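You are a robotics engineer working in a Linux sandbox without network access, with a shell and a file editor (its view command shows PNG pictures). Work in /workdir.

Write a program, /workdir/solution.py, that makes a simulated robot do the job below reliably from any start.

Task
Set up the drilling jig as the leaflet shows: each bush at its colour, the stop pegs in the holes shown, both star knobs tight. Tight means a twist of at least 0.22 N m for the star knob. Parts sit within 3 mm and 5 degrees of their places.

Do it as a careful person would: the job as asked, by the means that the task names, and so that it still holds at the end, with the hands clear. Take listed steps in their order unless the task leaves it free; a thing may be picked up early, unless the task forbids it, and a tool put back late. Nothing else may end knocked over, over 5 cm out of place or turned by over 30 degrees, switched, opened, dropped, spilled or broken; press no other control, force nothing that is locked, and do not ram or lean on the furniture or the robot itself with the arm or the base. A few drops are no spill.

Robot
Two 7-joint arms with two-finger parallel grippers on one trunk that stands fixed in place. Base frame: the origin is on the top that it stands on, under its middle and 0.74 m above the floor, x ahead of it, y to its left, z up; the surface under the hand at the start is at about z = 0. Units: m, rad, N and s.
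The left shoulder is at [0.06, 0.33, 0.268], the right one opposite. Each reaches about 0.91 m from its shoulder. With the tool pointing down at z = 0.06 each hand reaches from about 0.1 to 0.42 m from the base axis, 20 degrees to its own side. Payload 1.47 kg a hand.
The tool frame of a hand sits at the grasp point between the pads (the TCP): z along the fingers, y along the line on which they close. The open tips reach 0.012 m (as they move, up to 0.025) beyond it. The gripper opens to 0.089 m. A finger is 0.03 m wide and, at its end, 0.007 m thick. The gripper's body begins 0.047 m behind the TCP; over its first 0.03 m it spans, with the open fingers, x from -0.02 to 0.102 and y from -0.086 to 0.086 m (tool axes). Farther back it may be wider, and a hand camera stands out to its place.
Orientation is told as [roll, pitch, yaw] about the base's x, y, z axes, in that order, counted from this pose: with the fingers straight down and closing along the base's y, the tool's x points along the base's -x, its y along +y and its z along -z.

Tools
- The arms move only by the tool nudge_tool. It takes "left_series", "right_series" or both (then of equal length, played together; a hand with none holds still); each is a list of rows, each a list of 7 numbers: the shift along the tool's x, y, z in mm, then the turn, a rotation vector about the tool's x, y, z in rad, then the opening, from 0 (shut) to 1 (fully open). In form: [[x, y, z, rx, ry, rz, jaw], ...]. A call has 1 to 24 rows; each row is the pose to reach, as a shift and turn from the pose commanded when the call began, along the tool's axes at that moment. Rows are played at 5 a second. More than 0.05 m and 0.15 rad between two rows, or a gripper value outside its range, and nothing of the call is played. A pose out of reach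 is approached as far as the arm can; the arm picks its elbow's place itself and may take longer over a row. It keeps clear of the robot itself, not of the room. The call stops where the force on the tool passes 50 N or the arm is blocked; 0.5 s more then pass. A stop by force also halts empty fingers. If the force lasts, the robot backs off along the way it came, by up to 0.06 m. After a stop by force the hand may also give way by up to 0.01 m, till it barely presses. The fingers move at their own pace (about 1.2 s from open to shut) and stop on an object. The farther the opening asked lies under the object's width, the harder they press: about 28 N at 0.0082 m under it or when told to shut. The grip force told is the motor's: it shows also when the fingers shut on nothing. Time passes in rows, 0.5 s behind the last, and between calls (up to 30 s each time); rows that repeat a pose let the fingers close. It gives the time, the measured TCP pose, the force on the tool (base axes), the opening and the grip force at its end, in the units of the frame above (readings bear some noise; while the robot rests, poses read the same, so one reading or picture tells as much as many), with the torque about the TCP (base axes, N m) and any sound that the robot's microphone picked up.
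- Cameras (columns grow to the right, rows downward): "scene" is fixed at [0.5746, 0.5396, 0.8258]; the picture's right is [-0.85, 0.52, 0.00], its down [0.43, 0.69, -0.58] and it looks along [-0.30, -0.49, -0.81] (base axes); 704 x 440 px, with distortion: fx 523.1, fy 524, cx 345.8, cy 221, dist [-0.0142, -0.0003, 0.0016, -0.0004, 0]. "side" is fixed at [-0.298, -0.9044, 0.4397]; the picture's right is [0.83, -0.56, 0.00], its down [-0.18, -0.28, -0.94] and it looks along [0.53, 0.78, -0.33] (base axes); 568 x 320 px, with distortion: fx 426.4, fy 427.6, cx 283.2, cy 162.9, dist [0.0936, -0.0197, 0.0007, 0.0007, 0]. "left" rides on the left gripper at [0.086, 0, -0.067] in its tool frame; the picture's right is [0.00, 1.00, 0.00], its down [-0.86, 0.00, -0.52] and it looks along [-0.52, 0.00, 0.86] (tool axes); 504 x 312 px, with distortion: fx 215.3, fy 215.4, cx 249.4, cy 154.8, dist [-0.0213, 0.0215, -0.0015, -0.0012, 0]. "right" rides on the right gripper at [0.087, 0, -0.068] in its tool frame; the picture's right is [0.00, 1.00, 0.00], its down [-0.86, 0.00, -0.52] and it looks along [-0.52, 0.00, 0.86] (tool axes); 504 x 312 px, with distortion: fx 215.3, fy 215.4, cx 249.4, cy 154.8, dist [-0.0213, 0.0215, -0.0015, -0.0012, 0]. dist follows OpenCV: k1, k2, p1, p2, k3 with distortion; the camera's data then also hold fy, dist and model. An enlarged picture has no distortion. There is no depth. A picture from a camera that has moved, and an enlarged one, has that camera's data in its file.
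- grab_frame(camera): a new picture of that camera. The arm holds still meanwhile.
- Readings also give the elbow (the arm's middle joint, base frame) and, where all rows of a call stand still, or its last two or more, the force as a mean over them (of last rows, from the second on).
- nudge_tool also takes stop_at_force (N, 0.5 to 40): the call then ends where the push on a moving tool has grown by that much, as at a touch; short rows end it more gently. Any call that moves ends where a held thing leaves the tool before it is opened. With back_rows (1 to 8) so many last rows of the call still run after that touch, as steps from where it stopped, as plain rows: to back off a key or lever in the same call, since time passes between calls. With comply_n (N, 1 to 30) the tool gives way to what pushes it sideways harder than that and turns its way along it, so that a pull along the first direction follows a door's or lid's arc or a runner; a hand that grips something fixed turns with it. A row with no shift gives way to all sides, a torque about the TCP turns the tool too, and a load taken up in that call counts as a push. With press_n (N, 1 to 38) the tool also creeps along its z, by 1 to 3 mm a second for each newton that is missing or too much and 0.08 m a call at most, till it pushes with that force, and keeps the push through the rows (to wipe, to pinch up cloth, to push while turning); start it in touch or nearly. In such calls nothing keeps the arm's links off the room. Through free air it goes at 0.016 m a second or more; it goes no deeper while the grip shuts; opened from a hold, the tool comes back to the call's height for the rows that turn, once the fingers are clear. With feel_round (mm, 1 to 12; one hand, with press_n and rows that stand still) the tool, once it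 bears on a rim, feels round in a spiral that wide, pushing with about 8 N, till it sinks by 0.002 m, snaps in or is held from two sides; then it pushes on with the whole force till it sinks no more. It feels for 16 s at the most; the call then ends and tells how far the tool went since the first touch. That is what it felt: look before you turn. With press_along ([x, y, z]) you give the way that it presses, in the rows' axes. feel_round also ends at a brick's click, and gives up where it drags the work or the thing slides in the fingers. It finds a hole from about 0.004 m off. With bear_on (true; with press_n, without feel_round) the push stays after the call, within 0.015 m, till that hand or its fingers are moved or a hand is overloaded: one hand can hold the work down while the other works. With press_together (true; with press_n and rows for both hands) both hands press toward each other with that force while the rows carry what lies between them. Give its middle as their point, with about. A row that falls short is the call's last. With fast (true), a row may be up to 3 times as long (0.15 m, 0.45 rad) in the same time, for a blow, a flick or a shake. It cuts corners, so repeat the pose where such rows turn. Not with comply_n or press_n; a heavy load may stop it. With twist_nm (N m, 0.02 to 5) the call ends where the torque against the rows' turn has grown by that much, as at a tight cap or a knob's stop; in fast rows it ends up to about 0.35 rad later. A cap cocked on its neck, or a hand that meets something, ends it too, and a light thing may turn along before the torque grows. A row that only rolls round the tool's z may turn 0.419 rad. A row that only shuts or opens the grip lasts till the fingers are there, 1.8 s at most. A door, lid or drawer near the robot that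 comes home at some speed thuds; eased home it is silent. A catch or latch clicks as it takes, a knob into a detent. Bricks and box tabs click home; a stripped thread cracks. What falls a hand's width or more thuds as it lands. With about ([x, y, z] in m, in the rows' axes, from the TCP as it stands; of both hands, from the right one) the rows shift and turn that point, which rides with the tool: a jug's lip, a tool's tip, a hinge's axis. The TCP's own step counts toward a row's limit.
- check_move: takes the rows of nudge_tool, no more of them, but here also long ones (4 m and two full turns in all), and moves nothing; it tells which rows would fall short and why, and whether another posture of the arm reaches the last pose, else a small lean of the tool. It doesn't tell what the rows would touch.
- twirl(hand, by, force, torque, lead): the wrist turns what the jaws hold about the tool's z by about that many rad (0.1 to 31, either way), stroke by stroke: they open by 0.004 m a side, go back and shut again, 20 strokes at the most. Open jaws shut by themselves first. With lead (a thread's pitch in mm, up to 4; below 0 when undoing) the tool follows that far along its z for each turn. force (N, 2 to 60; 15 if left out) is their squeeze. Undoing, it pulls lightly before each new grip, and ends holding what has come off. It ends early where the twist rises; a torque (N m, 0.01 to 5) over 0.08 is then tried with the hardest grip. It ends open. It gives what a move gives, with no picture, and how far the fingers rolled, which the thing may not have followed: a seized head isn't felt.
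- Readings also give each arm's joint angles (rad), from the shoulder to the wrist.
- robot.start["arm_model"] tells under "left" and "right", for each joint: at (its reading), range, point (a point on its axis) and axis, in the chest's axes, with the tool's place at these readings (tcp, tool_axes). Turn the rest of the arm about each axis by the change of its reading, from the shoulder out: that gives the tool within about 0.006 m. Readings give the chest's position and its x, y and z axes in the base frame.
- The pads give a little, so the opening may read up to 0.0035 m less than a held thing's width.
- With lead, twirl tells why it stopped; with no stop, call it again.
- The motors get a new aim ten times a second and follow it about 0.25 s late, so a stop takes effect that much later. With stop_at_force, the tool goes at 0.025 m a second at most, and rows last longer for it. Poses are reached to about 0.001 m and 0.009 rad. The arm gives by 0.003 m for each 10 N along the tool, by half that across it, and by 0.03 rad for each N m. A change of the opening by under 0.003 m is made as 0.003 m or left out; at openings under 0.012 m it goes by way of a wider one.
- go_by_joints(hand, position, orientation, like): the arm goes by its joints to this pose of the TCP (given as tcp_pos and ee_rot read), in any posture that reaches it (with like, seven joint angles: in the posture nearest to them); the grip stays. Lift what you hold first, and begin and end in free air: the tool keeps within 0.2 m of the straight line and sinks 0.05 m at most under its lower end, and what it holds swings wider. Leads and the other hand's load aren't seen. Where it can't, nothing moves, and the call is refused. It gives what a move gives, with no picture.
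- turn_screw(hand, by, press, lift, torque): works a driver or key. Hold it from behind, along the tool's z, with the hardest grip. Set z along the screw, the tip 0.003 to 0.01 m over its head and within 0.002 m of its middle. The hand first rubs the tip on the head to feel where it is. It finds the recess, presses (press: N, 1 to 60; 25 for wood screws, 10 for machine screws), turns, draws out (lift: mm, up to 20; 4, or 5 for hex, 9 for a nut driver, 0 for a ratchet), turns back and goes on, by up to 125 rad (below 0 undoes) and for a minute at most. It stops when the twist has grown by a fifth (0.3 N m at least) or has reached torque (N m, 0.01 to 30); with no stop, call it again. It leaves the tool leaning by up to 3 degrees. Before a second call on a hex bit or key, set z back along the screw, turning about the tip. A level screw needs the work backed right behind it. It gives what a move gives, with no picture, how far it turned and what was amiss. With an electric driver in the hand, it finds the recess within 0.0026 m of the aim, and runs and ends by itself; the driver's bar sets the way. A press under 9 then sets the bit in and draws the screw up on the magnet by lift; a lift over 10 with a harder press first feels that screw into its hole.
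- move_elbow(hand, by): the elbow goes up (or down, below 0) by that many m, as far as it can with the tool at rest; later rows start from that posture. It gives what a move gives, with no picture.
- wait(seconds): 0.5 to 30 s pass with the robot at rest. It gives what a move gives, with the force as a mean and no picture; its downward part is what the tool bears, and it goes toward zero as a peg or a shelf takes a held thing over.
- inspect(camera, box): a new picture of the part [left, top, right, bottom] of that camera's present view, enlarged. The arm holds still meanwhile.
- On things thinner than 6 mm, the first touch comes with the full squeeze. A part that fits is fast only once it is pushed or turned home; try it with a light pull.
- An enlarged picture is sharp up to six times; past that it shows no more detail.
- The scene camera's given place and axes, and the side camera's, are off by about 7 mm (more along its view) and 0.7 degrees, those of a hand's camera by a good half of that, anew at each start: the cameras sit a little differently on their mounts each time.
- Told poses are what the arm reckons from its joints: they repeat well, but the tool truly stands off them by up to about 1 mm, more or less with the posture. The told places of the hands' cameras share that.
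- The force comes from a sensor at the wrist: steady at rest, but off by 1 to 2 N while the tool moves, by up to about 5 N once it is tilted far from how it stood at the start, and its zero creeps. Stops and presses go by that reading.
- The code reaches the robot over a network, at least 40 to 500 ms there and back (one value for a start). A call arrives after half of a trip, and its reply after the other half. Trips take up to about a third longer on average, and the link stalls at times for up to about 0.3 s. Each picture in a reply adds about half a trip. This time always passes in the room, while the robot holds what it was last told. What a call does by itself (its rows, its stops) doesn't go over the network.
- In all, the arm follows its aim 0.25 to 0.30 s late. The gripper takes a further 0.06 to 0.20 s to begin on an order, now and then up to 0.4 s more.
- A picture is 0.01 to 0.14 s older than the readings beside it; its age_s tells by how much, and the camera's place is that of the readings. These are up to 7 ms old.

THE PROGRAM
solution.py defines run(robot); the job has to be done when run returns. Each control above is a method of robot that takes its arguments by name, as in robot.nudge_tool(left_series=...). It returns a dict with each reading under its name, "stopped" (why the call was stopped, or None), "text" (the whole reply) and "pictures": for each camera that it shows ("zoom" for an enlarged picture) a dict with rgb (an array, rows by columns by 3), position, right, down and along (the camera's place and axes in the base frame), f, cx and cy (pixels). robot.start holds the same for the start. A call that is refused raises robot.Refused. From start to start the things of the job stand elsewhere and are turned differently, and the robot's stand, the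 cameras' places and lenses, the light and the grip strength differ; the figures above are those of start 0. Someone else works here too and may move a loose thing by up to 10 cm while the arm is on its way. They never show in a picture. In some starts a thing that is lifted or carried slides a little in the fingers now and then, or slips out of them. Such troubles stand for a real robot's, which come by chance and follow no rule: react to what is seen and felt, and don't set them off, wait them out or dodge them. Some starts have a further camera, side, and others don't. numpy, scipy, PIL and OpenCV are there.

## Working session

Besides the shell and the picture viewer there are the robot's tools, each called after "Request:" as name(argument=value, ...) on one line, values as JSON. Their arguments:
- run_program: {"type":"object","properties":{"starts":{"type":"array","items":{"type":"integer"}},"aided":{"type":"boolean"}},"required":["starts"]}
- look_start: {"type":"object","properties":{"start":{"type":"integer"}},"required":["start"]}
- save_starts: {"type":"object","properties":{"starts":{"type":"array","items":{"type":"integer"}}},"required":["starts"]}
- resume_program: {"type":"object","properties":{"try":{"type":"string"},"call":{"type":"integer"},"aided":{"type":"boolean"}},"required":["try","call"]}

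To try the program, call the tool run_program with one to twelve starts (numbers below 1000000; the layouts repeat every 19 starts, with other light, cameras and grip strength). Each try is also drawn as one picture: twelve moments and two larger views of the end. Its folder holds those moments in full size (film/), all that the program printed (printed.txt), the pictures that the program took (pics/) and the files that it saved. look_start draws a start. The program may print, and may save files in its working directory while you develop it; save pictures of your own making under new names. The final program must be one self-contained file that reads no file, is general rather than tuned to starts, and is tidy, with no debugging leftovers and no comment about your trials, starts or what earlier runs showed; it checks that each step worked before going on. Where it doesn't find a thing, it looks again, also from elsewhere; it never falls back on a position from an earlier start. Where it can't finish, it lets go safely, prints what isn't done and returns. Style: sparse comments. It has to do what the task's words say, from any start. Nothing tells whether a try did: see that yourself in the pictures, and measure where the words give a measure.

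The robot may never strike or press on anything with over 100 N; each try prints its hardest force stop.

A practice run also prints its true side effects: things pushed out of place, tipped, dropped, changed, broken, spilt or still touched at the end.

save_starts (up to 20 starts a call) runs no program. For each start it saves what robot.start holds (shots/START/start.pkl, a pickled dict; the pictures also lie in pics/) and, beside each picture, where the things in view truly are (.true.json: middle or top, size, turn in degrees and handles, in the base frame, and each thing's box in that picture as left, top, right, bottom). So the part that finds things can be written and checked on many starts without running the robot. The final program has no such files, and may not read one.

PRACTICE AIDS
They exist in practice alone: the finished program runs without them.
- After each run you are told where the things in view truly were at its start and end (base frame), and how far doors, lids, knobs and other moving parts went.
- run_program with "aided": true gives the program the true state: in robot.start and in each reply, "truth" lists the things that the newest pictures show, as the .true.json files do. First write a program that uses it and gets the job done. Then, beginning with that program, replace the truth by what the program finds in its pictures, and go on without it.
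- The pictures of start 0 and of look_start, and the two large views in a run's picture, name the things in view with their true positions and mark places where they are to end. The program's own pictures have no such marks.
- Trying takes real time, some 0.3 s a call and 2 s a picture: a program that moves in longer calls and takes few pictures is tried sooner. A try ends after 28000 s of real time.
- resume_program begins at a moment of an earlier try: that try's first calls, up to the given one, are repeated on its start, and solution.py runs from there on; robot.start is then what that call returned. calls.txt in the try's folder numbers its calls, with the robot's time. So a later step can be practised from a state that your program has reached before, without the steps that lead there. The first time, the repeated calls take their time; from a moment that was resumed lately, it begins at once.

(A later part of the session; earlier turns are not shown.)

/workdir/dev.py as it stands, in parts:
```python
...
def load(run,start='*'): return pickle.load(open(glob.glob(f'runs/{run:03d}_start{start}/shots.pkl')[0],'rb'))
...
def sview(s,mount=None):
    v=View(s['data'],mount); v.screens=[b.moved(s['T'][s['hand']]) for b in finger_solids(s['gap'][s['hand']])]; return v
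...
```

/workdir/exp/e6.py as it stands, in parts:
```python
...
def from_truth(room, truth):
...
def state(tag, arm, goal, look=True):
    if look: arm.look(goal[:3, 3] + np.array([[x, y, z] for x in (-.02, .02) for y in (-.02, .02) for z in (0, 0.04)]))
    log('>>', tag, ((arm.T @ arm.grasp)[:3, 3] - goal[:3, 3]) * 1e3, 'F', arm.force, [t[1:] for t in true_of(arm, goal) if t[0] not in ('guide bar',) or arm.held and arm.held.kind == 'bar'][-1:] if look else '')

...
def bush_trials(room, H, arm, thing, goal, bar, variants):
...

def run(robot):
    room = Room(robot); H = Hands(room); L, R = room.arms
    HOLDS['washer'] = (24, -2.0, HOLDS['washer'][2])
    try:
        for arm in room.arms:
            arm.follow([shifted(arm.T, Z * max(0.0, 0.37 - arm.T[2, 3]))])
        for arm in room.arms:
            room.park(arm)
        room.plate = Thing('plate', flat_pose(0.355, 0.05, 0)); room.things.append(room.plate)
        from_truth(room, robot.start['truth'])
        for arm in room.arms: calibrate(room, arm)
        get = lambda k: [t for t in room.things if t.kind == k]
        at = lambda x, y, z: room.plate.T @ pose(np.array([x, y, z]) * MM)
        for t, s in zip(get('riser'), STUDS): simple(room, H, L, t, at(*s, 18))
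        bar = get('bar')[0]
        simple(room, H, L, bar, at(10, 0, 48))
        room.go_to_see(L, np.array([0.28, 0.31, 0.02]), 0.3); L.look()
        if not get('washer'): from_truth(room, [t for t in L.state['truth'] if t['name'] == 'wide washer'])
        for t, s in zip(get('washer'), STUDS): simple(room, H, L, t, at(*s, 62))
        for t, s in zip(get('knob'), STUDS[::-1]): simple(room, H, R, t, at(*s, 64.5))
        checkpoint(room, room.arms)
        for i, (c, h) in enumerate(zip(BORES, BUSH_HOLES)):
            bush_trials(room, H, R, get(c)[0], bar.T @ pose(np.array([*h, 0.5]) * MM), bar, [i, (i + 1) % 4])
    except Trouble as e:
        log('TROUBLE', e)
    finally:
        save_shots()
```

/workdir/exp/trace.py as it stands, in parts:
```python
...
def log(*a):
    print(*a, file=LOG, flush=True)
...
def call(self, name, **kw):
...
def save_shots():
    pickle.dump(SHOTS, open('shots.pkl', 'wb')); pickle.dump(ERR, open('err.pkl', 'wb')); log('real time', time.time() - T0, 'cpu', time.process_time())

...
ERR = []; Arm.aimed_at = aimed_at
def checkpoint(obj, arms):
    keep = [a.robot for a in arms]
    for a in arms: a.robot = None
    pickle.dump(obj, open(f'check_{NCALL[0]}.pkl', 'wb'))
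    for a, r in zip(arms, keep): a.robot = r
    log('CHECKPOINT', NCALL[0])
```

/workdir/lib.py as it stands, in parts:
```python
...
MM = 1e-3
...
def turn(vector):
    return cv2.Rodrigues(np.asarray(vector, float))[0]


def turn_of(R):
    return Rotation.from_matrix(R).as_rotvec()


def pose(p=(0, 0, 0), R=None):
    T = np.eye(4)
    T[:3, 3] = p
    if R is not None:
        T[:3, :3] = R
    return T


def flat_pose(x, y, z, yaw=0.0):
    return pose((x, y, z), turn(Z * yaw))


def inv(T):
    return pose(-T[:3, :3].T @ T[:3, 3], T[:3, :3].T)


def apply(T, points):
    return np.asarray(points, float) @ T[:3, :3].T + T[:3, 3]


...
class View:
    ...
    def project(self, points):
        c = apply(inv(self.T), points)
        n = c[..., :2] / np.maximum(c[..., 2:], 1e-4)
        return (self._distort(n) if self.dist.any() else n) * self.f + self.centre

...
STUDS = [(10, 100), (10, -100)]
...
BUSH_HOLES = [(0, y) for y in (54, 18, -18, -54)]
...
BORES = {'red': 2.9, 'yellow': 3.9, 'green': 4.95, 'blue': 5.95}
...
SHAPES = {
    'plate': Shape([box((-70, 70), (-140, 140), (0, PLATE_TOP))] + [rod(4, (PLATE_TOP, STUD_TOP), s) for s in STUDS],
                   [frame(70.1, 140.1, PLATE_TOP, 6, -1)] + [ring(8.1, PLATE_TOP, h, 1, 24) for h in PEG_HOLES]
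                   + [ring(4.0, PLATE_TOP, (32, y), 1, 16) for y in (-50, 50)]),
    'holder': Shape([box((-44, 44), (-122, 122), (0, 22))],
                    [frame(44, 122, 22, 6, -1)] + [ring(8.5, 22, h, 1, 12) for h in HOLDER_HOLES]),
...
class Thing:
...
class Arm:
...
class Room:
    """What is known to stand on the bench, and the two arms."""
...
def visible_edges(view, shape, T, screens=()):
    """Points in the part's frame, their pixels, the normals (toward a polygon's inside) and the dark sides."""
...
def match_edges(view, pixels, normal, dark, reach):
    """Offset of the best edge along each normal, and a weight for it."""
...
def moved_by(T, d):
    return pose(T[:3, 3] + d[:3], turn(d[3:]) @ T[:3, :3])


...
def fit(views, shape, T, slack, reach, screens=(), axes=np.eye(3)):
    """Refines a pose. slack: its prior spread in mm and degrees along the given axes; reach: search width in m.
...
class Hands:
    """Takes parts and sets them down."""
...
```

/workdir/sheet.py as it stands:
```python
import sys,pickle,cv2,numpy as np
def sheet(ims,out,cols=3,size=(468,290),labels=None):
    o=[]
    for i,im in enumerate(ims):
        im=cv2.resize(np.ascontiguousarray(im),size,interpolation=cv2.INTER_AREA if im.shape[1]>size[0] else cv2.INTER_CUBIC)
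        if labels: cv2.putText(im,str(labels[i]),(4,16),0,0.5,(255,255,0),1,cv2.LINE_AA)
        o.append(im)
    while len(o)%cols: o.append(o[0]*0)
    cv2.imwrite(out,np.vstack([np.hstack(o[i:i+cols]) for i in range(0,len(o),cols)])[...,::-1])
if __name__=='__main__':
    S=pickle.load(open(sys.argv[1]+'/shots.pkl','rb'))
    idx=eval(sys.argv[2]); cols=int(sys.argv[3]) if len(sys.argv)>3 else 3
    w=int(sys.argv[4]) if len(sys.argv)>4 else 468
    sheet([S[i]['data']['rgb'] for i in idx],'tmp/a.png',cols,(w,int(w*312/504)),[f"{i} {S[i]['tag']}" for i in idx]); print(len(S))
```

```bash
cd /workdir && for s in 23 61; do echo == $s; grep -E "^>>|^calib" runs/011_start$s/log.txt | sed -e 's/stopped in row/row/' -e 's/; the commanded.*//' | cut -c1-215; done; python3 - <<'E'
import pickle,numpy as np
np.set_printoptions(precision=2,suppress=True,linewidth=200)
E=[e for s in (23,42,61) for e in pickle.load(open(f'/workdir/runs/011_start{s}/err.pkl','rb'))]
for name,sel in (('long',lambda d:np.linalg.norm(d)>100),('down',lambda d:np.linalg.norm(d)<100 and d[2]<-5),('up',lambda d:np.linalg.norm(d)<100 and d[2]>5)):
    A=np.array([np.r_[e[3],e[4]] for e in E if sel(e[2]) and np.linalg.norm(e[3])<3])
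    print(name,len(A),'mean',A.mean(0),'sd',A.std(0),'max',np.abs(A).max(0))
E
```

```text
== 23
calibrated left 8 [ 5.814  0.106 -3.066] [0.263 0.1   0.125] [355.133  50.307  -1.495] 0.005095159032265466
calibrated right 8 [ -1.488  -0.021 -10.232] [ 0.014 -0.1   -0.044] [354.865  50.301  -0.678] -0.04521737601906878
>> above riser [-0.394 -0.014 57.671] F [-0.3  0.3  0.2] [([0.367, 0.151, 0.091], 0, [0.076, 0.106])]
>> probe [-0.365 -0.614 53.375] F [-0.1  0.2  0.7] 
>> felt [-2.089 -0.255 -0.632] F [0.  0.1 0.6] [([0.365, 0.15, 0.033], 0, [0.018, 0.048])]
>> left [-1.617 -0.156 79.164] F [0.2 0.  0. ] [([0.365, 0.15, 0.033], 0, [0.018, 0.048])]
>> above riser [-0.515  0.179 57.983] F [0.2 0.2 0.3] [([0.366, -0.05, 0.092], 0, [0.077, 0.107])]
>> probe [-0.286 -0.149 51.889] F [-0.1  0.1  0.1] 
>> felt [-0.508  0.372 -0.925] F [-0.4  0.3  1.4] [([0.365, -0.05, 0.033], 0, [0.018, 0.048])]
>> left [-0.537  0.173 79.274] F [0.2 0.3 0.2] [([0.365, -0.05, 0.033], 0, [0.018, 0.048])]
>> above bar [ 0.588  0.55  28.286] F [ 0.   0.1 -2.5] [([0.366, 0.052, 0.082], 0, [0.075, 0.09])]
>> probe [ 0.236  0.45  24.388] F [-0.6 -0.6 -2.3] 
>> felt [-0.726  0.062 -0.803] F [  3.4 -11.2   1.6] [([0.365, 0.051, 0.055], 0, [0.048, 0.062])]
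>> left [-3.096  5.19  74.788] F [ 0.3  0.3 -0.1] []
>> above washer [-0.528 -0.041 14.356] F [0.  0.3 0.4] [([0.365, 0.151, 0.077], 0, [0.076, 0.078])]
>> probe [-0.228 -0.041 10.856] F [0.2 0.3 0.7] 
>> felt [-0.868 -0.317  3.356] F [-3.1  2.1 13.7] [([0.365, 0.151, 0.067], 1, [0.065, 0.068])]
>> left [-1.992  0.325 77.966] F [0.  0.  0.4] [([0.365, 0.15, 0.063], 0, [0.062, 0.065])]
>> above washer [ 0.21  -0.324 13.571] F [0.2 0.2 0.4] [([0.366, -0.05, 0.077], 0, [0.075, 0.078])]
>> probe [-0.23  -0.548 10.472] F [-0.5 -0.1  0.7] 
>> felt [-1.249  0.077  2.772] F [ 0.4 -0.2  1.4] [([0.365, -0.049, 0.066], 2, [0.064, 0.067])]
>> left [-1.366 -0.287 82.373] F [-0.1  0.1  0.5] [([0.365, -0.05, 0.063], 0, [0.062, 0.065])]
>> above knob [ 0.038 -0.465 11.115] F [-0.4  0.2 -0.5] [([0.365, -0.05, 0.087], 0, [0.075, 0.1])]
>> probe [ 0.172 -0.206  8.115] F [ 0.  -0.1  0.4] 
>> stroke 0 [364.8 -49.6 105.4] [-0.3 -0.9  0.4] [0.34, 0.08, -0.01] [ 0.749  0.01  -0.005  2.417 -0.002  0.714  1.794] None
>> stroke 1 [365.2 -50.  105. ] [ 2.5 -1.4  0.7] [0.29, -0.15, 0.04] [0.637 0.009 0.105 2.421 0.    0.71  1.798] None
>> stroke 2 [364.8 -49.6 104.3] [0.  0.5 0.3] [0.07, -0.1, 0.01] [ 0.559  0.014  0.183  2.419 -0.002  0.71   1.792] None
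>> stroke 3 [365.  -50.1 103.2] [ 2.3 -0.4  0.4] [0.13, -0.18, 0.02] [ 0.51   0.014  0.232  2.424 -0.007  0.702  1.801] None
>> stroke 4 [364.9 -50.2 102.4] [ 2.5 -0.9  0.3] [0.26, -0.17, 0.04] [ 0.476  0.017  0.267  2.421 -0.009  0.703  1.801] None
>> stroke 5 [365.  -50.  101.5] [ 2.  -1.   0.2] [0.37, -0.17, 0.04] [ 0.452  0.017  0.291  2.424 -0.007  0.698  1.801] None
>> stroke 6 [365.5 -50.6 100.7] [ 1.5 -1.6  0.2] [0.23, -0.16, 0.03] [ 0.435  0.019  0.305  2.426 -0.005  0.695  1.798] None
>> stroke 7 [365.1 -50.2 100. ] [ 2.6 -0.4  0.3] [0.0, -0.03, 0.05] [ 0.426  0.024  0.316  2.424 -0.01   0.695  1.803] None
>> stroke 8 [365.  -50.   99.5] [-0.5 -1.2  0.4] [0.22, -0.16, 0.04] [ 0.421  0.024  0.321  2.426 -0.009  0.689  1.801] None
>> stroke 9 [365.1 -49.4  98.7] [-0.5  1.6  0.3] [0.11, 0.05, -0.28] [ 0.382  0.031  0.361  2.419 -0.019  0.698 -0.305] row 8 (right hand): the torque grew by the amount asked
>> tight [0.473 0.299 1.015] F [-0.5  1.6  0.3] [([0.365, -0.05, 0.077], 0, [0.064, 0.089])]
>> left [ 0.222 -0.206 81.515] F [-0.4  0.2  0.2] [([0.365, -0.05, 0.077], 0, [0.064, 0.089])]
>> above knob [ 0.013 -0.282 11.544] F [-0.2  0.3  0.4] [([0.364, 0.15, 0.088], 1, [0.075, 0.1])]
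>> probe [0.647 0.177 8.345] F [-0.3  0.   0.5] 
>> stroke 0 [364.6 150.7 105.5] [ 1.3  2.3 -1. ] [0.29, 0.11, 0.05] [ 1.267  0.483 -0.302  1.778  0.182  0.909  1.936] None
>> stroke 1 [365.1 149.8 104.8] [1.7 2.3 0.3] [0.25, 0.04, 0.0] [ 1.304  0.483 -0.34   1.792  0.199  0.894  1.927] None
>> stroke 2 [365.1 149.5 104.5] [2.2 1.3 0.4] [0.27, 0.05, 0.0] [ 1.302  0.482 -0.339  1.794  0.195  0.894  1.929] None
>> stroke 3 [365.2 149.5 103.6] [ 1.4 -0.9  1.4] [0.19, -0.13, -0.03] [ 1.279  0.482 -0.314  1.794  0.183  0.892  1.937] None
>> stroke 4 [365.6 149.2 102.5] [ 1.6 -0.8  0.2] [0.12, -0.09, 0.02] [ 1.3    0.485 -0.339  1.796  0.197  0.89   1.925] None
>> stroke 5 [365.3 149.3 101.5] [ 0.9 -0.9  0.2] [0.23, -0.12, -0.03] [ 1.279  0.483 -0.314  1.796  0.183  0.885  1.937] None
>> stroke 6 [365.4 149.1 100.4] [ 1.9 -1.2  0.3] [0.28, -0.15, 0.04] [ 1.285  0.485 -0.319  1.799  0.187  0.881  1.939] None
>> stroke 7 [365.1 149.6 100.4] [2.  2.8 0.1] [0.21, -0.13, 0.02] [ 1.306  0.49  -0.344  1.794  0.204  0.887  1.922] None
>> stroke 8 [364.7 150.   99.1] [2.7 2.1 0.1] [0.33, 0.13, 0.04] [ 1.293  0.49  -0.328  1.798  0.197  0.88   1.929] None
>> stroke 9 [365.5 151.   99.7] [-1.1  0.2  0.1] [0.33, 0.19, -0.37] [ 0.953  0.476  0.058  1.784 -0.03   0.885 -0.045] row 8 (right hand): the torque grew by the amount asked
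>> tight [1.249 1.51  2.046] F [-1.1  0.2  0.1] [([0.365, 0.15, 0.077], 0, [0.064, 0.089])]
>> left [ 0.977  1.374 81.444] F [ 0.   0.2 -0.2] [([0.365, 0.15, 0.077], 0, [0.064, 0.089])]
== 61
calibrated left 8 [ 7.035 -0.606 -6.613] [-0.248  0.218 -0.063] [355.66   49.303  -0.085] -0.06099589859384907
calibrated right 8 [ 3.424 -3.604 -7.25 ] [-0.081 -0.104 -0.33 ] [355.996  51.346  -1.436] 0.16755212288073157
>> above riser [-0.664  0.473 57.385] F [-0.1  0.3 -0.4] [([0.366, 0.152, 0.089], 0, [0.074, 0.105])]
>> probe [-0.464 -0.427 55.485] F [ 0.  -0.1  0.2] 
>> felt [-1.89  -1.292  1.178] F [0.  0.2 0.7] [([0.365, 0.15, 0.033], 0, [0.018, 0.048])]
>> left [-1.19  -1.792 81.378] F [0.2 0.2 0. ] [([0.365, 0.15, 0.033], 0, [0.018, 0.048])]
>> above riser [ 0.607 -0.747 58.815] F [ 1.1 -0.5  0.1] [([0.366, -0.049, 0.089], 0, [0.074, 0.104])]
>> probe [-0.531 -0.009 54.525] F [-0.2  0.1  0.4] 
>> felt [-0.9   -0.004  0.833] F [0.1 0.4 1. ] [([0.366, -0.05, 0.033], 0, [0.018, 0.048])]
>> left [-0.46  -0.403 81.332] F [ 0.7  0.  -0.4] [([0.366, -0.05, 0.033], 0, [0.018, 0.048])]
>> above bar [ 0.46   0.111 27.932] F [ 0.3  0.1 -3.1] [([0.366, 0.051, 0.081], 0, [0.074, 0.088])]
>> probe [ 0.313 -0.638 25.131] F [-0.3  0.2 -2.2] 
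>> felt [-0.734  0.989 -2.469] F [ 0.8 -1.  -2.4] [([0.365, 0.051, 0.055], 0, [0.048, 0.062])]
>> left [-0.484  1.089 77.831] F [-0.1  0.3  0.1] []
>> above washer [ 0.508 -0.173 14.496] F [0.5 0.2 0. ] [([0.366, 0.15, 0.075], 0, [0.074, 0.077])]
>> probe [ 0.608  0.027 12.596] F [ 0.2  0.1 -0.1] 
>> felt [ 0.145 -0.22   4.283] F [ 0.  -0.1  0. ] [([0.365, 0.15, 0.066], 2, [0.064, 0.068])]
>> left [ 0.345 -0.52  84.583] F [ 0.4 -0.2  0.1] [([0.365, 0.151, 0.063], 0, [0.062, 0.065])]
>> above knob [-0.399 -0.501 11.94 ] F [ 0.   0.  -0.1] [([0.366, -0.049, 0.088], 1, [0.075, 0.1])]
>> probe [-1.447 -1.929  7.676] F [ 1.2  0.6 -3.9] 
>> stroke 0 [365.9 -49.7 105.7] [-0.9 -5.7 -3.5] [0.34, -0.03, 0.05] [ 0.759  0.014 -0.019  2.414  0.01   0.717  1.784] None
>> stroke 1 [365.1 -47.5 106.4] [-5.7 -2.2  3.1] [0.12, 0.2, 0.03] [0.648 0.016 0.098 2.405 0.002 0.726 1.785] None
>> stroke 2 [365.  -47.9 105.1] [-4.8 -2.6  1.7] [0.36, 0.31, 0.03] [0.572 0.019 0.171 2.407 0.002 0.723 1.785] None
>> stroke 3 [365.1 -47.9 105. ] [-6.  -4.5  4.3] [0.28, 0.23, 0.02] [ 0.52   0.019  0.225  2.409 -0.002  0.721  1.792] None
>> stroke 4 [365.1 -48.  104.5] [-6.7 -3.4  3.8] [0.36, -0.01, 0.01] [0.487 0.021 0.258 2.409 0.    0.719 1.784] None
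>> stroke 5 [365.3 -48.2 103.4] [-5.8 -5.3  4.2] [0.32, 0.21, 0.03] [0.463 0.023 0.283 2.41  0.    0.714 1.791] None
>> stroke 6 [364.9 -47.5 102.1] [-6.3 -3.2  4.3] [0.29, 0.27, 0.03] [0.449 0.028 0.295 2.409 0.    0.714 1.784] None
>> stroke 7 [365.1 -47.8 101.4] [-5.6 -3.9  3.7] [0.3, 0.25, -0.01] [ 0.44   0.028  0.305  2.412 -0.005  0.709  1.792] None
>> stroke 8 [365.1 -48.1 100.4] [-3.9 -4.4  3.7] [0.26, 0.25, 0.02] [ 0.435  0.031  0.309  2.412 -0.007  0.709  1.796] None
>> stroke 9 [364.9 -47.7 100.1] [-5.4 -3.1  3.6] [0.28, 0.28, 0.02] [ 0.429  0.031  0.314  2.41  -0.005  0.707  1.794] None
>> stroke 10 [365.  -47.5  98.7] [-4.6 -2.   1.6] [0.29, 0.25, 0.01] [ 0.428  0.037  0.316  2.41  -0.003  0.705  1.789] None
>> stroke 11 [365.4 -48.1  97.9] [-3.5 -4.   3.3] [0.23, 0.28, 0.01] [ 0.429  0.035  0.314  2.414 -0.012  0.7    1.796] None
>> stroke 12 [365.5 -49.9  97.6] [0.9 0.9 0.4] [-0.25, -0.21, -0.51] [ 0.367  0.038  0.375  2.412 -0.024  0.709 -0.442] row 7 (right hand): the torque grew by the amount asked
>> tight [-1.686 -3.437 -0.54 ] F [0.9 0.9 0.4] [([0.365, -0.05, 0.075], 0, [0.062, 0.087])]
>> left [-2.034 -4.501 79.35 ] F [0.4 0.1 0.4] [([0.365, -0.05, 0.075], 0, [0.062, 0.087])]
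>> above knob [ 0.262  0.473 11.261] F [0.4 0.  0.1] [([0.366, 0.151, 0.087], 1, [0.075, 0.1])]
>> probe [-0.738 -0.527 10.261] F [ 0.  -0.9  0.2] 
>> stroke 0 [365.8 150.6 106.1] [-1.6 -5.2 -1.8] [0.23, 0.33, 0.04] [ 1.307  0.499 -0.353  1.761  0.208  0.934  1.918] None
>> stroke 1 [364.7 152.1 106.4] [-3.  -3.6  1.9] [0.27, 0.26, 0.03] [ 1.3    0.497 -0.342  1.761  0.206  0.93   1.916] None
>> stroke 2 [365.  152.  105.5] [-3.3 -3.3  2. ] [0.3, 0.27, 0.02] [ 1.281  0.497 -0.319  1.758  0.19   0.932  1.93 ] None
>> stroke 3 [364.7 152.4 105. ] [-3.3 -3.7  2.3] [0.26, 0.33, 0.04] [ 1.274  0.499 -0.311  1.756  0.185  0.93   1.932] None
>> stroke 4 [364.6 152.1 104.2] [-2.8 -3.3  2. ] [0.25, 0.3, 0.03] [ 1.272  0.496 -0.307  1.765  0.185  0.922  1.929] None
>> stroke 5 [364.9 152.1 103.6] [-3.2 -3.6  2.1] [0.31, 0.27, 0.02] [ 1.264  0.494 -0.297  1.768  0.182  0.916  1.934] None
>> stroke 6 [364.7 152.3 102.6] [-2.7 -3.9  1.9] [0.21, 0.24, 0.04] [ 1.264  0.499 -0.297  1.761  0.182  0.922  1.934] None
>> stroke 7 [364.9 152.  102. ] [-2.6 -4.1  2.2] [0.23, 0.27, 0.02] [ 1.253  0.497 -0.286  1.765  0.171  0.916  1.936] None
>> stroke 8 [364.6 152.3 101.4] [-2.7 -3.5  1.6] [0.29, 0.27, 0.0] [ 1.25   0.497 -0.281  1.766  0.175  0.913  1.932] None
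>> stroke 9 [364.6 151.3 100.7] [-0.3 -0.3  0.5] [-0.03, -0.17, -0.38] [ 1.035  0.482 -0.033  1.768  0.021  0.908  0.764] row 10 (right hand): the torque grew by the amount asked
>> tight [-3.134 -0.693  2.16 ] F [-0.3 -0.3  0.5] [([0.365, 0.15, 0.077], 0, [0.064, 0.089])]
>> left [-2.701 -0.903 82.671] F [0.2 0.2 0.4] [([0.365, 0.15, 0.077], 0, [0.064, 0.089])]
long 88 mean [-0.04  0.04 -0.07  0.   -0.02 -0.  ] sd [0.35 0.51 0.32 0.13 0.11 0.14] max [0.8  1.43 0.96 0.32 0.28 0.38]
down 72 mean [-0.13 -0.08  0.02 -0.02  0.02  0.02] sd [0.36 0.35 0.33 0.09 0.13 0.14] max [0.77 1.   0.82 0.25 0.31 0.29]
up 76 mean [-0.11 -0.13  0.08 -0.02 -0.01  0.07] sd [0.36 0.42 0.29 0.1  0.11 0.19] max [0.89 1.3  0.68 0.24 0.46 0.86]
```

Request:
save_starts(starts=[23,42,61])

```text
shots/23: start.pkl, pics/000_scene.true.json, pics/000_right.true.json, pics/000_left.true.json, pics/000_side.true.json
shots/42: start.pkl, pics/000_scene.true.json, pics/000_right.true.json, pics/000_left.true.json, pics/000_side.true.json
shots/61: start.pkl, pics/000_scene.true.json, pics/000_right.true.json, pics/000_left.true.json, pics/000_side.true.json
```

```bash
cd /workdir
python3 - <<'E'
s=open('exp/trace.py').read()
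s=s.replace("def checkpoint(obj, arms):\n","def importable():\n    import sys, types\n    M = types.ModuleType(Arm.__module__); M.__dict__.update(globals()); sys.modules[Arm.__module__] = M\ndef checkpoint(obj, arms):\n    importable()\n")
open('exp/trace.py','w').write(s)
open('exp/e6r.py','w').write('''
def run(robot):
    import re, types
    log(list(robot.start), list(robot.start.get('pictures', {})))
    pic = robot.grab_frame(camera='right')['pictures']['right']
    for n in (23, 42, 61):
        st = pickle.load(open(f'/workdir/shots/{n}/start.pkl', 'rb'))
        if abs(st['pictures']['right']['cx'] - pic['cx']) < 1e-6 and abs(st['pictures']['right']['f'] - pic['f']) < 1e-6: break
    log('start', n)
    room = Room(types.SimpleNamespace(start=st)); H = Hands(room); L, R = room.arms
    L.state.update({k: v for k, v in robot.start.items() if k != 'pictures'})
    for arm in room.arms: arm.robot = robot; arm.aim = arm.T
    line = [l for l in open(f'/workdir/runs/011_start{n}/log.txt') if l.startswith('calibrated right')][0]
    v = np.array([float(x) for x in re.findall(r'-?\\d+\\.\\d*', line)])
    R.mount = pose(v[:3] * MM, turn(np.radians(v[3:6]))); R.opening = R.gap
    room.plate = Thing('plate', flat_pose(*v[6:9] * MM, np.radians(v[9]))); room.things.append(room.plate)
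    from_truth(room, [t for t in st['truth'] if 'bush' in t['name'] or t['name'] == 'leaflet'] if 'truth' in st else [])
    if not room.leaflet is not None:
        from_truth(room, [t for t in pickle.load(open('/workdir/runs/011_start23/shots.pkl', 'rb'))[0]['truth'] if t['name'] == 'leaflet'] + [dict(name=c + ' drill bush', centre=p, yaw=0) for c, p in dict(red=[0.514, -0.281, 0.013], yellow=[0.398, -0.196, 0.022], green=[0.398, -0.275, 0.022], blue=[0.482, -0.178, 0.013]).items()] + [dict(name='bush holder', centre=[0.422, -0.255, 0.011], yaw=-90)])
    at = lambda x, y, z: room.plate.T @ pose(np.array([x, y, z]) * MM)
    bar = Thing('bar', at(10, 0, 48)); room.things += [bar] + [Thing('knob', at(*s, 64.5)) for s in STUDS]
    get = lambda k: [t for t in room.things if t.kind == k]
    try:
        for i, (c, h) in enumerate(zip(BORES, BUSH_HOLES)):
            bush_trials(room, H, R, get(c)[0], bar.T @ pose(np.array([*h, 0.5]) * MM), bar, [i, (i + 1) % 4])
    except Trouble as e:
        log('TROUBLE', e)
    finally:
        save_shots()
''')
E
./mk exp/trace.py exp/e6.py exp/e6r.py; tail -1 runs/011_start23/calls.txt
```

```text
1100 solution.py
264 462.7 s inspect
```

Request:
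resume_program(try="011_start23", call=264, aided=true)

```text
start 23: the program ran to its end; ended at 747 s after 209 calls; force stops 2, the hardest at 50 N; side effects: none; picture: runs/013_start23/film.png
truly, at the start (base frame, m): pinned fence middle [0.236, -0.424, 0.019], turned -86.0 degrees; red drill bush middle [0.514, -0.281, 0.013], turned 153.0 degrees; yellow drill bush middle [0.398, -0.196, 0.022], turned 117.0 degrees; green drill bush middle [0.398, -0.275, 0.022], turned -90.0 degrees; blue drill bush middle [0.482, -0.178, 0.013], turned 72.0 degrees; guide bar middle [0.437, 0.304, 0.027], turned -84.0 degrees; riser block middle [0.298, 0.442, 0.015], turned 164.0 degrees; wide washer middle [0.288, 0.333, 0.023], turned -107.0 degrees; brass stop peg middle [0.539, -0.425, 0.016], turned 8.0 degrees; riser block middle [0.138, 0.051, 0.015], turned -70.0 degrees; wide washer middle [0.275, 0.287, 0.023], turned -107.0 degrees; brass stop peg middle [0.569, -0.325, 0.016], turned 87.0 degrees; star knob middle [0.241, -0.142, 0.013], turned -128.0 degrees; star knob middle [0.252, -0.224, 0.013], turned -59.0 degrees; bush holder middle [0.422, -0.255, 0.011], turned -90.0 degrees; leaflet middle [0.62, 0.022, 0.133], turned -93.0 degrees
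truly, at the end (base frame, m): pinned fence middle [0.236, -0.424, 0.019], turned -86.0 degrees; red drill bush middle [0.362, 0.1, 0.069], turned -157.0 degrees; yellow drill bush middle [0.361, 0.064, 0.069], turned -161.0 degrees; green drill bush middle [0.365, 0.033, 0.062], turned -30.0 degrees; blue drill bush middle [0.482, -0.178, 0.013], turned 72.0 degrees; guide bar middle [0.365, 0.05, 0.055], turned -90.0 degrees; riser block middle [0.365, 0.15, 0.033], turned -180.0 degrees; wide washer middle [0.365, 0.15, 0.063], turned 171.0 degrees; brass stop peg middle [0.539, -0.425, 0.016], turned 8.0 degrees; riser block middle [0.365, -0.05, 0.033], turned -180.0 degrees; wide washer middle [0.365, -0.05, 0.063], turned -150.0 degrees; brass stop peg middle [0.569, -0.325, 0.016], turned 87.0 degrees; star knob middle [0.365, -0.05, 0.077], turned -119.0 degrees; star knob middle [0.365, 0.15, 0.077], turned 2.0 degrees; leaflet middle [0.62, 0.022, 0.133], turned -93.0 degrees; bar rest middle [0.437, 0.304, 0.01], turned -84.0 degrees
```

```bash
cd /workdir; ls runs; head -2 runs/013_start23/log.txt | cut -c1-700; grep -E "^>>|^TROUBLE|^base|^held|limit" runs/013_start23/log.txt | sed -e 's/q \[[^]]*\]//' | cut -c1-190
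```

```text
002_start9
003_start9
004_start17
005_start1
006_start2
007_start2
008_start21
008_start27
008_start33
008_start37
009_start4
010_start23
010_start42
010_start61
010_start80
011_start23
011_start42
011_start61
013_start23
['stopped', 'text', 'time_s', 'left_tcp_pos', 'left_ee_rot', 'left_contact_force', 'left_ft_torque', 'left_finger_gap', 'left_grip_force', 'left_joint angles', 'left_elbow', 'right_tcp_pos', 'right_ee_rot', 'right_contact_force', 'right_ft_torque', 'right_finger_gap', 'right_grip_force', 'right_joint angles', 'right_elbow', 'chest position', 'chest axes', '4.19 times; it has an f, cx and cy of its own', 'truth', 'pictures', 'arm_model'] ['zoom']
start 23
held red 0.72 [-0.69  -0.196  0.91 ] [-0.221 -0.58  -0.001]
held red 0.69 [-0.116 -0.001  0.109] [-0.087  0.086 -0.001]
base 0.81 [-0.472  0.252 -0.156] -0.006698457690419281
>> == red variant 0 above [-1.217  1.335 15.586] F [-0.3 -0.1 -0.6] [([0.364, 0.107, 0.078], 1, [0.064, 0.091])]
>> probe [-0.217  1.534 12.986] F [-0.2  0.   0.6] [([0.365, 0.107, 0.075], 1, [0.062, 0.089])]
>> let go [-0.517  0.434 13.086] F [-0.2  0.   0.1] [([0.363, 0.099, 0.069], 47, [0.05, 0.088])]
>> pushed 4 [ 0.301 -0.645 11.375] F [-1.2 -1.6  4.3] [([0.363, 0.099, 0.069], 46, [0.05, 0.088])]
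>> pushed 10 [ 1.891  0.28  11.676] F [-0.7 -2.7 10. ] [([0.363, 0.099, 0.069], 43, [0.05, 0.089])]
>> pushed 20 [ 4.057  2.937 11.679] F [-1.1 -3.9 21.4] [([0.364, 0.1, 0.069], 37, [0.05, 0.089])]
>> pushed 35 [ 4.99   4.494 11.68 ] F [-2.8 -6.8 34.1] [([0.364, 0.1, 0.069], 33, [0.05, 0.089])]
held red 0.18 [-1.656  0.413 -0.475] [-0.063 -0.446 -0.   ]
held red 0.19 [ 0.32   0.091 -0.038] [-0.205  0.435 -0.001]
base 0.85 [-0.383  0.238 -0.187] 0.02633842312799032
>> == red variant 1 above [ 0.248  0.962 16.849] F [ 0.1  0.3 -0.2] [([0.363, 0.104, 0.085], 48, [0.066, 0.104])]
>> probe [0.328 0.527 4.351] F [ 0.3 -0.7  0.1] [([0.364, 0.103, 0.073], 48, [0.054, 0.092])]
>> twisted [-1.196 -3.276  0.564] F [ 0.4 -1.1  5.2] [([0.362, 0.1, 0.069], 47, [0.05, 0.088])]
>> let go [-1.416 -3.411  0.466] F [-0.4  0.   0.1] [([0.362, 0.1, 0.069], 47, [0.05, 0.088])]
>> pushed 4 [ 0.017  0.325 11.406] F [-1.3 -1.6  4.2] [([0.362, 0.099, 0.069], 47, [0.05, 0.088])]
>> pushed 10 [ 0.054  0.286 11.407] F [-3.  -4.2  9.9] [([0.362, 0.099, 0.069], 47, [0.05, 0.088])]
>> pushed 20 [ 0.142  0.435 11.307] F [-5.2 -9.2 20.6] [([0.362, 0.099, 0.069], 46, [0.05, 0.088])]
>> pushed 35 [ 0.135  0.421 11.308] F [ -9.1 -14.1  34.4] [([0.362, 0.099, 0.069], 46, [0.05, 0.088])]
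held yellow 0.69 [-1.367  0.659  1.097] [-0.06  -0.452 -0.   ]
held yellow 0.61 [-0.359  0.008  0.272] [-0.046 -0.168 -0.   ]
base 0.77 [-0.142  0.436  0.048] 0.0011396776493147029
>> == yellow variant 1 above [-0.18   2.102 17.136] F [-0.6 -0.3 -1.1] [([0.364, 0.071, 0.079], 1, [0.066, 0.093])]
>> probe [-0.392  1.761 12.737] F [-0.6 -0.3  0.8] [([0.364, 0.072, 0.075], 1, [0.062, 0.089])]
>> twisted [ 0.306  1.061 12.837] F [ 0.5 -0.9  5.3] [([0.365, 0.071, 0.075], 1, [0.062, 0.089])]
>> let go [ 0.108  0.961 12.737] F [-0.2  0.1  0.3] [([0.364, 0.063, 0.069], 47, [0.05, 0.088])]
>> pushed 4 [ 0.462  0.195 11.271] F [-0.9 -1.4  4.1] [([0.364, 0.063, 0.069], 47, [0.05, 0.088])]
>> pushed 10 [ 1.447  0.319 11.372] F [-1.5 -4.   9.5] [([0.365, 0.063, 0.069], 46, [0.051, 0.088])]
>> pushed 20 [ 2.346  0.119 11.272] F [-3.3 -7.6 19.8] [([0.365, 0.063, 0.069], 46, [0.051, 0.087])]
   #102 r nudge_tool 3.7s t=590.1 8 {'press_n': 35} p [367.6  69.8 110.2] F [-0.5 -0.2  1.2] gap 0.0  stopped in row 4 (right hand): the force on the tool passed its limit at 50 N (the readi
>> pushed 35 [ 3.019  0.82  11.472] F [-0.5 -0.2  1.2] [([0.365, 0.063, 0.069], 46, [0.051, 0.087])]
held yellow 0.14 [-0.171  0.633  1.314] [0.423 0.346 0.003]
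held yellow 0.22 [-1.196 -0.547 -0.07 ] [-0.144 -0.491 -0.001]
base 0.65 [-0.241  0.376 -0.025] 0.023840917494709297
>> == yellow variant 2 above [-0.341 -0.406 15.219] F [-0.2  0.   0.1] [([0.364, 0.063, 0.069], 46, [0.049, 0.09])]
>> probe [-0.241 -0.406 -1.081] F [-0.5  0.   0.6] [([0.364, 0.063, 0.069], 46, [0.049, 0.09])]
>> felt [ 4.779  0.518 -1.012] F [-1.   0.1  5.6] [([0.364, 0.063, 0.069], 46, [0.049, 0.089])]
>> let go [ 4.803  0.476 -0.998] F [-0.4  0.1  0.1] [([0.363, 0.063, 0.069], 45, [0.049, 0.09])]
>> pushed 4 [ 1.033 -0.057 11.544] F [-1.  -1.2  4.2] [([0.363, 0.063, 0.069], 45, [0.049, 0.089])]
>> pushed 10 [ 1.972  0.68  11.444] F [-1.5 -3.  10.4] [([0.363, 0.063, 0.069], 43, [0.049, 0.089])]
>> pushed 20 [ 3.819  3.407 11.346] F [-1.  -2.2 17.9] [([0.364, 0.064, 0.069], 35, [0.05, 0.089])]
>> pushed 35 [ 4.699  4.601 11.645] F [-5.9 -7.5 35. ] [([0.364, 0.064, 0.069], 31, [0.05, 0.089])]
held green 0.62 [-1.512 -0.605  1.351] [-0.165 -0.625 -0.   ]
held green 0.62 [-0.092 -0.038  0.098] [ 0.127 -0.035  0.001]
base 0.75 [-0.069  0.36   0.045] -0.006150647639259567
>> == green variant 2 above [ 0.71  -0.203 16.567] F [-0.3  0.1 -0.4] [([0.365, 0.033, 0.079], 1, [0.066, 0.092])]
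>> probe [ 0.11  -0.003 11.967] F [-0.5 -0.4  0.3] [([0.365, 0.034, 0.074], 1, [0.061, 0.088])]
>> felt [-0.148 -2.458  6.362] F [0.5 0.5 0.6] [([0.364, 0.031, 0.069], 5, [0.055, 0.083])]
>> let go [-0.158 -2.398  6.262] F [-0.4  0.2  0.2] [([0.364, 0.031, 0.069], 5, [0.055, 0.083])]
>> pushed 4 [0.606 0.947 8.774] F [-1.5 -1.2  4.1] [([0.364, 0.032, 0.069], 4, [0.055, 0.083])]
>> pushed 10 [1.006 1.647 7.774] F [-2.6 -2.1  9.4] [([0.365, 0.032, 0.069], 2, [0.055, 0.083])]
>> pushed 20 [2.104 1.82  6.874] F [-4. -5. 20.] [([0.365, 0.032, 0.068], 3, [0.054, 0.082])]
>> pushed 35 [2.279 1.849 2.074] F [ -8.9 -13.4  35. ] [([0.365, 0.032, 0.063], 3, [0.049, 0.077])]
   #181 r nudge_tool 2.6s t=714.5 2  p [365.8  31.  102.1] F [-0.3  0.1  0.2] gap 6.8  stopped in row 1 (right hand): the force on the tool passed its limit at 50 N (the readings are from af
held green 0.13 [ 0.193 -0.842  0.731] [-0.325  0.496  0.004]
held green 0.16 [-1.313 -0.424 -0.29 ] [ 0.052  0.375 -0.001]
base 0.57 [-0.269  0.328 -0.006] 0.023509177065345343
>> == green variant 3 above [-0.923 -0.166 16.16 ] F [-0.5  0.1  0. ] [([0.365, 0.032, 0.063], 3, [0.049, 0.077])]
>> probe [-0.815  0.056 -0.142] F [-0.3  0.2  0.2] [([0.365, 0.032, 0.063], 3, [0.049, 0.077])]
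>> complied [-0.02   1.119 -1.965] F [0.7 1.  7.2] [([0.365, 0.032, 0.063], 3, [0.049, 0.076])]
>> let go [ 0.225 -0.671 -1.362] F [-0.1 -2.5  1.8] [([0.365, 0.032, 0.063], 3, [0.049, 0.076])]
>> pushed 4 [0.118 0.37  2.127] F [-0.4  0.1  0.9] [([0.365, 0.032, 0.063], 3, [0.049, 0.076])]
>> pushed 10 [0.295 1.002 1.826] F [-3.3 -2.7 11.8] [([0.365, 0.032, 0.063], 2, [0.049, 0.076])]
>> pushed 20 [-0.269  1.421  1.327] F [-7.7 -5.8 20.4] [([0.365, 0.033, 0.062], 1, [0.049, 0.076])]
>> pushed 35 [-0.281  1.37   0.927] F [-11.4 -12.3  34.6] [([0.365, 0.033, 0.062], 1, [0.048, 0.075])]
TROUBLE no grasp blue
```

```bash
cd /workdir
python3 - <<'E'
import pickle,numpy as np,re
np.set_printoptions(precision=2,suppress=True,linewidth=200)
E=pickle.load(open('/workdir/runs/013_start23/err.pkl','rb'))
kind={int(m.group(1)):m.group(2) for l in open('/workdir/runs/013_start23/log.txt') for m in [re.match(r'\s+#(\d+) . (\w+)',l)] if m}
for e in E[:14]: print(e[0],kind[e[0]],e[2],e[3],e[4])
P=[]
for s in (23,42,61):
    E=pickle.load(open(f'/workdir/runs/011_start{s}/err.pkl','rb'))
    kind={int(m.group(1)):m.group(2) for l in open(f'/workdir/runs/011_start{s}/log.txt') for m in [re.match(r'\s+#(\d+) . (\w+)',l)] if m}
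    for a,b in zip(E,E[1:]):
        if a[1]==b[1] and kind[a[0]]=='go_by_joints' and kind[b[0]]=='nudge_tool' and np.linalg.norm(b[2])>5: P.append(np.r_[a[3],b[3]])
P=np.array(P); print(len(P),P.std(0),[round(np.polyfit(P[:,i],P[:,3+i],1)[0],2) for i in range(3)])
E
```

```text
2 nudge_tool [  0.    0.  160.4] [ 0.9 -0.5 -0.2] [0. 0. 0.]
3 go_by_joints [ 148.7 -432.4    0. ] [-0.6 -1.4  0. ] [ 0.   -0.11  0.02]
4 nudge_tool [   0.      0.   -229.99] [-0.4   0.3  -0.21] [0.   0.   0.02]
5 nudge_tool [0. 0. 0.] [-0.3   0.    0.29] [ 0.   -0.11  0.02]
7 nudge_tool [ -0.53   0.3  -40.07] [ 0.23  0.   -0.14] [-0.   -0.11 -0.02]
8 nudge_tool [  0.   0. -30.] [ 0.03  0.5  -0.44] [ 0.   -0.11  0.02]
9 nudge_tool [0. 0. 0.] [-0.07  0.6  -0.34] [ 0.11 -0.11  0.02]
10 nudge_tool [ 0.  0. 70.] [-0.17 -0.3  -0.04] [ 0.   -0.11  0.02]
13 nudge_tool [ -0.17  -0.3  110.06] [-0.6  0.   0.6] [ 0. -0.  0.]
14 go_by_joints [-148.51  385.59    0.  ] [ 1.01 -1.09 -0.2 ] [-0.03 -0.04 -0.07]
15 nudge_tool [  0.     0.   -67.84] [ 0.81 -1.09  1.24] [ 0.02 -0.07 -0.07]
18 nudge_tool [ -1.17   1.47 -48.79] [-1.33  1.33 -0.41] [ 0.   -0.16  0.01]
22 nudge_tool [0. 0. 0.] [-0.3 -1.1  0.1] [0. 0. 0.]
24 nudge_tool [ 0.3  -1.95 26.92] [-0.1  -1.05 -0.52] [0. 0. 0.]
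33 [0.35 0.52 0.33 0.38 0.42 0.34] [np.float64(0.19), np.float64(0.05), np.float64(0.22)]
```

```bash
cd /workdir && cat > t8.py <<'E'
from dev import *
def cal(views,T,sh=SHAPES['plate'],fixz=False,ff=False,reaches=(0.006,0.003,0.001,0.001)):
    M=np.eye(4); f0=[v.f.copy() for v in views]; k=0
    for reach in reaches:
        obs=[]
        for v in views:
            v.mount=M
            own,_=fit([v],sh,T,(4,4,4,0.3,0.3,1),reach)
            p,u,n,dk=visible_edges(v,sh,own); o,w=match_edges(v,u,n,dk,2.0)
            obs.append((v,p,u+o[:,None]*n,n,w))
        def res(x):
            Mx=M@pose(x[:3]*MM,turn(x[3:6]*MM)); Tn=moved_by(T,np.r_[x[6:8],0 if fixz else x[8],0,0,x[9]]*MM); r=[]
            for (v,p,u,n,w),f in zip(obs,f0):
                v.mount=Mx; v.f=f*(1+ff*x[10]*1e-3); r.append(((v.project(apply(Tn,p))-u)*n).sum(1)*w)
            return np.r_[np.concatenate(r),x*0.02]
        x=least_squares(res,np.zeros(11),loss='soft_l1',f_scale=0.5).x; r=res(x)
        M=M@pose(x[:3]*MM,turn(x[3:6]*MM)); T=moved_by(T,np.r_[x[6:8],0 if fixz else x[8],0,0,x[9]]*MM)
    return M,T,np.median(np.abs(r)),x[10]*ff
if __name__=='__main__':
  for st in (23,42,61):
    S=load(11,st); E=pickle.load(open(f'runs/011_start{st}/err.pkl','rb'))
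    for side in ('left','right'):
        ss=[s for s in S if s['hand']==side and 'calibrate' in s['tag']]
        for use in (0,1):
            V=[]
            for s in ss:
                v=sview(s); e=[e for e in E if e[0]<s['call'] and e[1]==side][-1]
                if use:
                    tool=s['T'][side]; aim=pose(tool[:3,3]-e[3]*MM,turn(-np.radians(e[4]))@tool[:3,:3]); v.told=aim@inv(tool)@v.told
                V.append(v)
            M,T,mad,_=cal(V,flat_pose(0.355,0.05,0))
            d=np.array([(fit([v],SHAPES['plate'],T,(4,4,0,0,0,1),0.002)[0]-T)[:2,3]*1e3 for v in V])
            print(st,side,'aim ' if use else 'told',M[:3,3]*1e3,np.degrees(turn_of(M[:3,:3])),T[:3,3]*1e3,'mad %.3f'%mad,'scatter',d.std(0))
E
python3 t8.py
```

```text
23 left told [ 5.816  0.108 -3.068] [0.263 0.1   0.124] [355.134  50.306  -1.494] mad 0.177 scatter [0.068 0.164]
23 left aim  [ 5.538 -2.278 -1.596] [-0.138  0.083  0.435] [355.396  49.777  -3.333] mad 0.431 scatter [0.213 0.557]
23 right told [ -1.485  -0.02  -10.232] [ 0.014 -0.1   -0.044] [354.865  50.301  -0.679] mad 0.168 scatter [0.059 0.144]
23 right aim  [ -2.23    0.2   -11.046] [ 0.019  0.127 -0.17 ] [355.11   50.402  -0.263] mad 0.377 scatter [0.157 0.738]
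42 left told [1.627 2.8   6.432] [ 0.195 -0.07   0.105] [355.719  50.223  -1.012] mad 0.244 scatter [0.116 0.118]
42 left aim  [1.682 1.849 7.469] [ 0.052 -0.151  0.283] [355.782  49.877  -2.408] mad 0.737 scatter [0.39  0.936]
42 right told [1.565 2.074 3.143] [ 0.247 -0.118  0.218] [355.369  50.864  -0.52 ] mad 0.158 scatter [0.039 0.086]
42 right aim  [1.691 1.931 2.86 ] [ 0.187 -0.193  0.311] [355.444  51.212  -0.005] mad 0.357 scatter [0.3   0.342]
61 left told [ 7.035 -0.608 -6.612] [-0.248  0.218 -0.063] [355.66   49.303  -0.088] mad 0.309 scatter [0.17  0.249]
61 left aim  [ 6.346 -0.676 -7.783] [-0.333  0.368  0.028] [355.634  49.299   1.175] mad 0.509 scatter [0.357 0.384]
61 right told [ 3.427 -3.6   -7.253] [-0.081 -0.105 -0.33 ] [355.996  51.345  -1.433] mad 0.272 scatter [0.206 0.255]
61 right aim  [ 3.425 -4.485 -6.166] [-0.217 -0.007 -0.521] [355.878  51.27   -2.074] mad 0.372 scatter [0.341 0.386]
```

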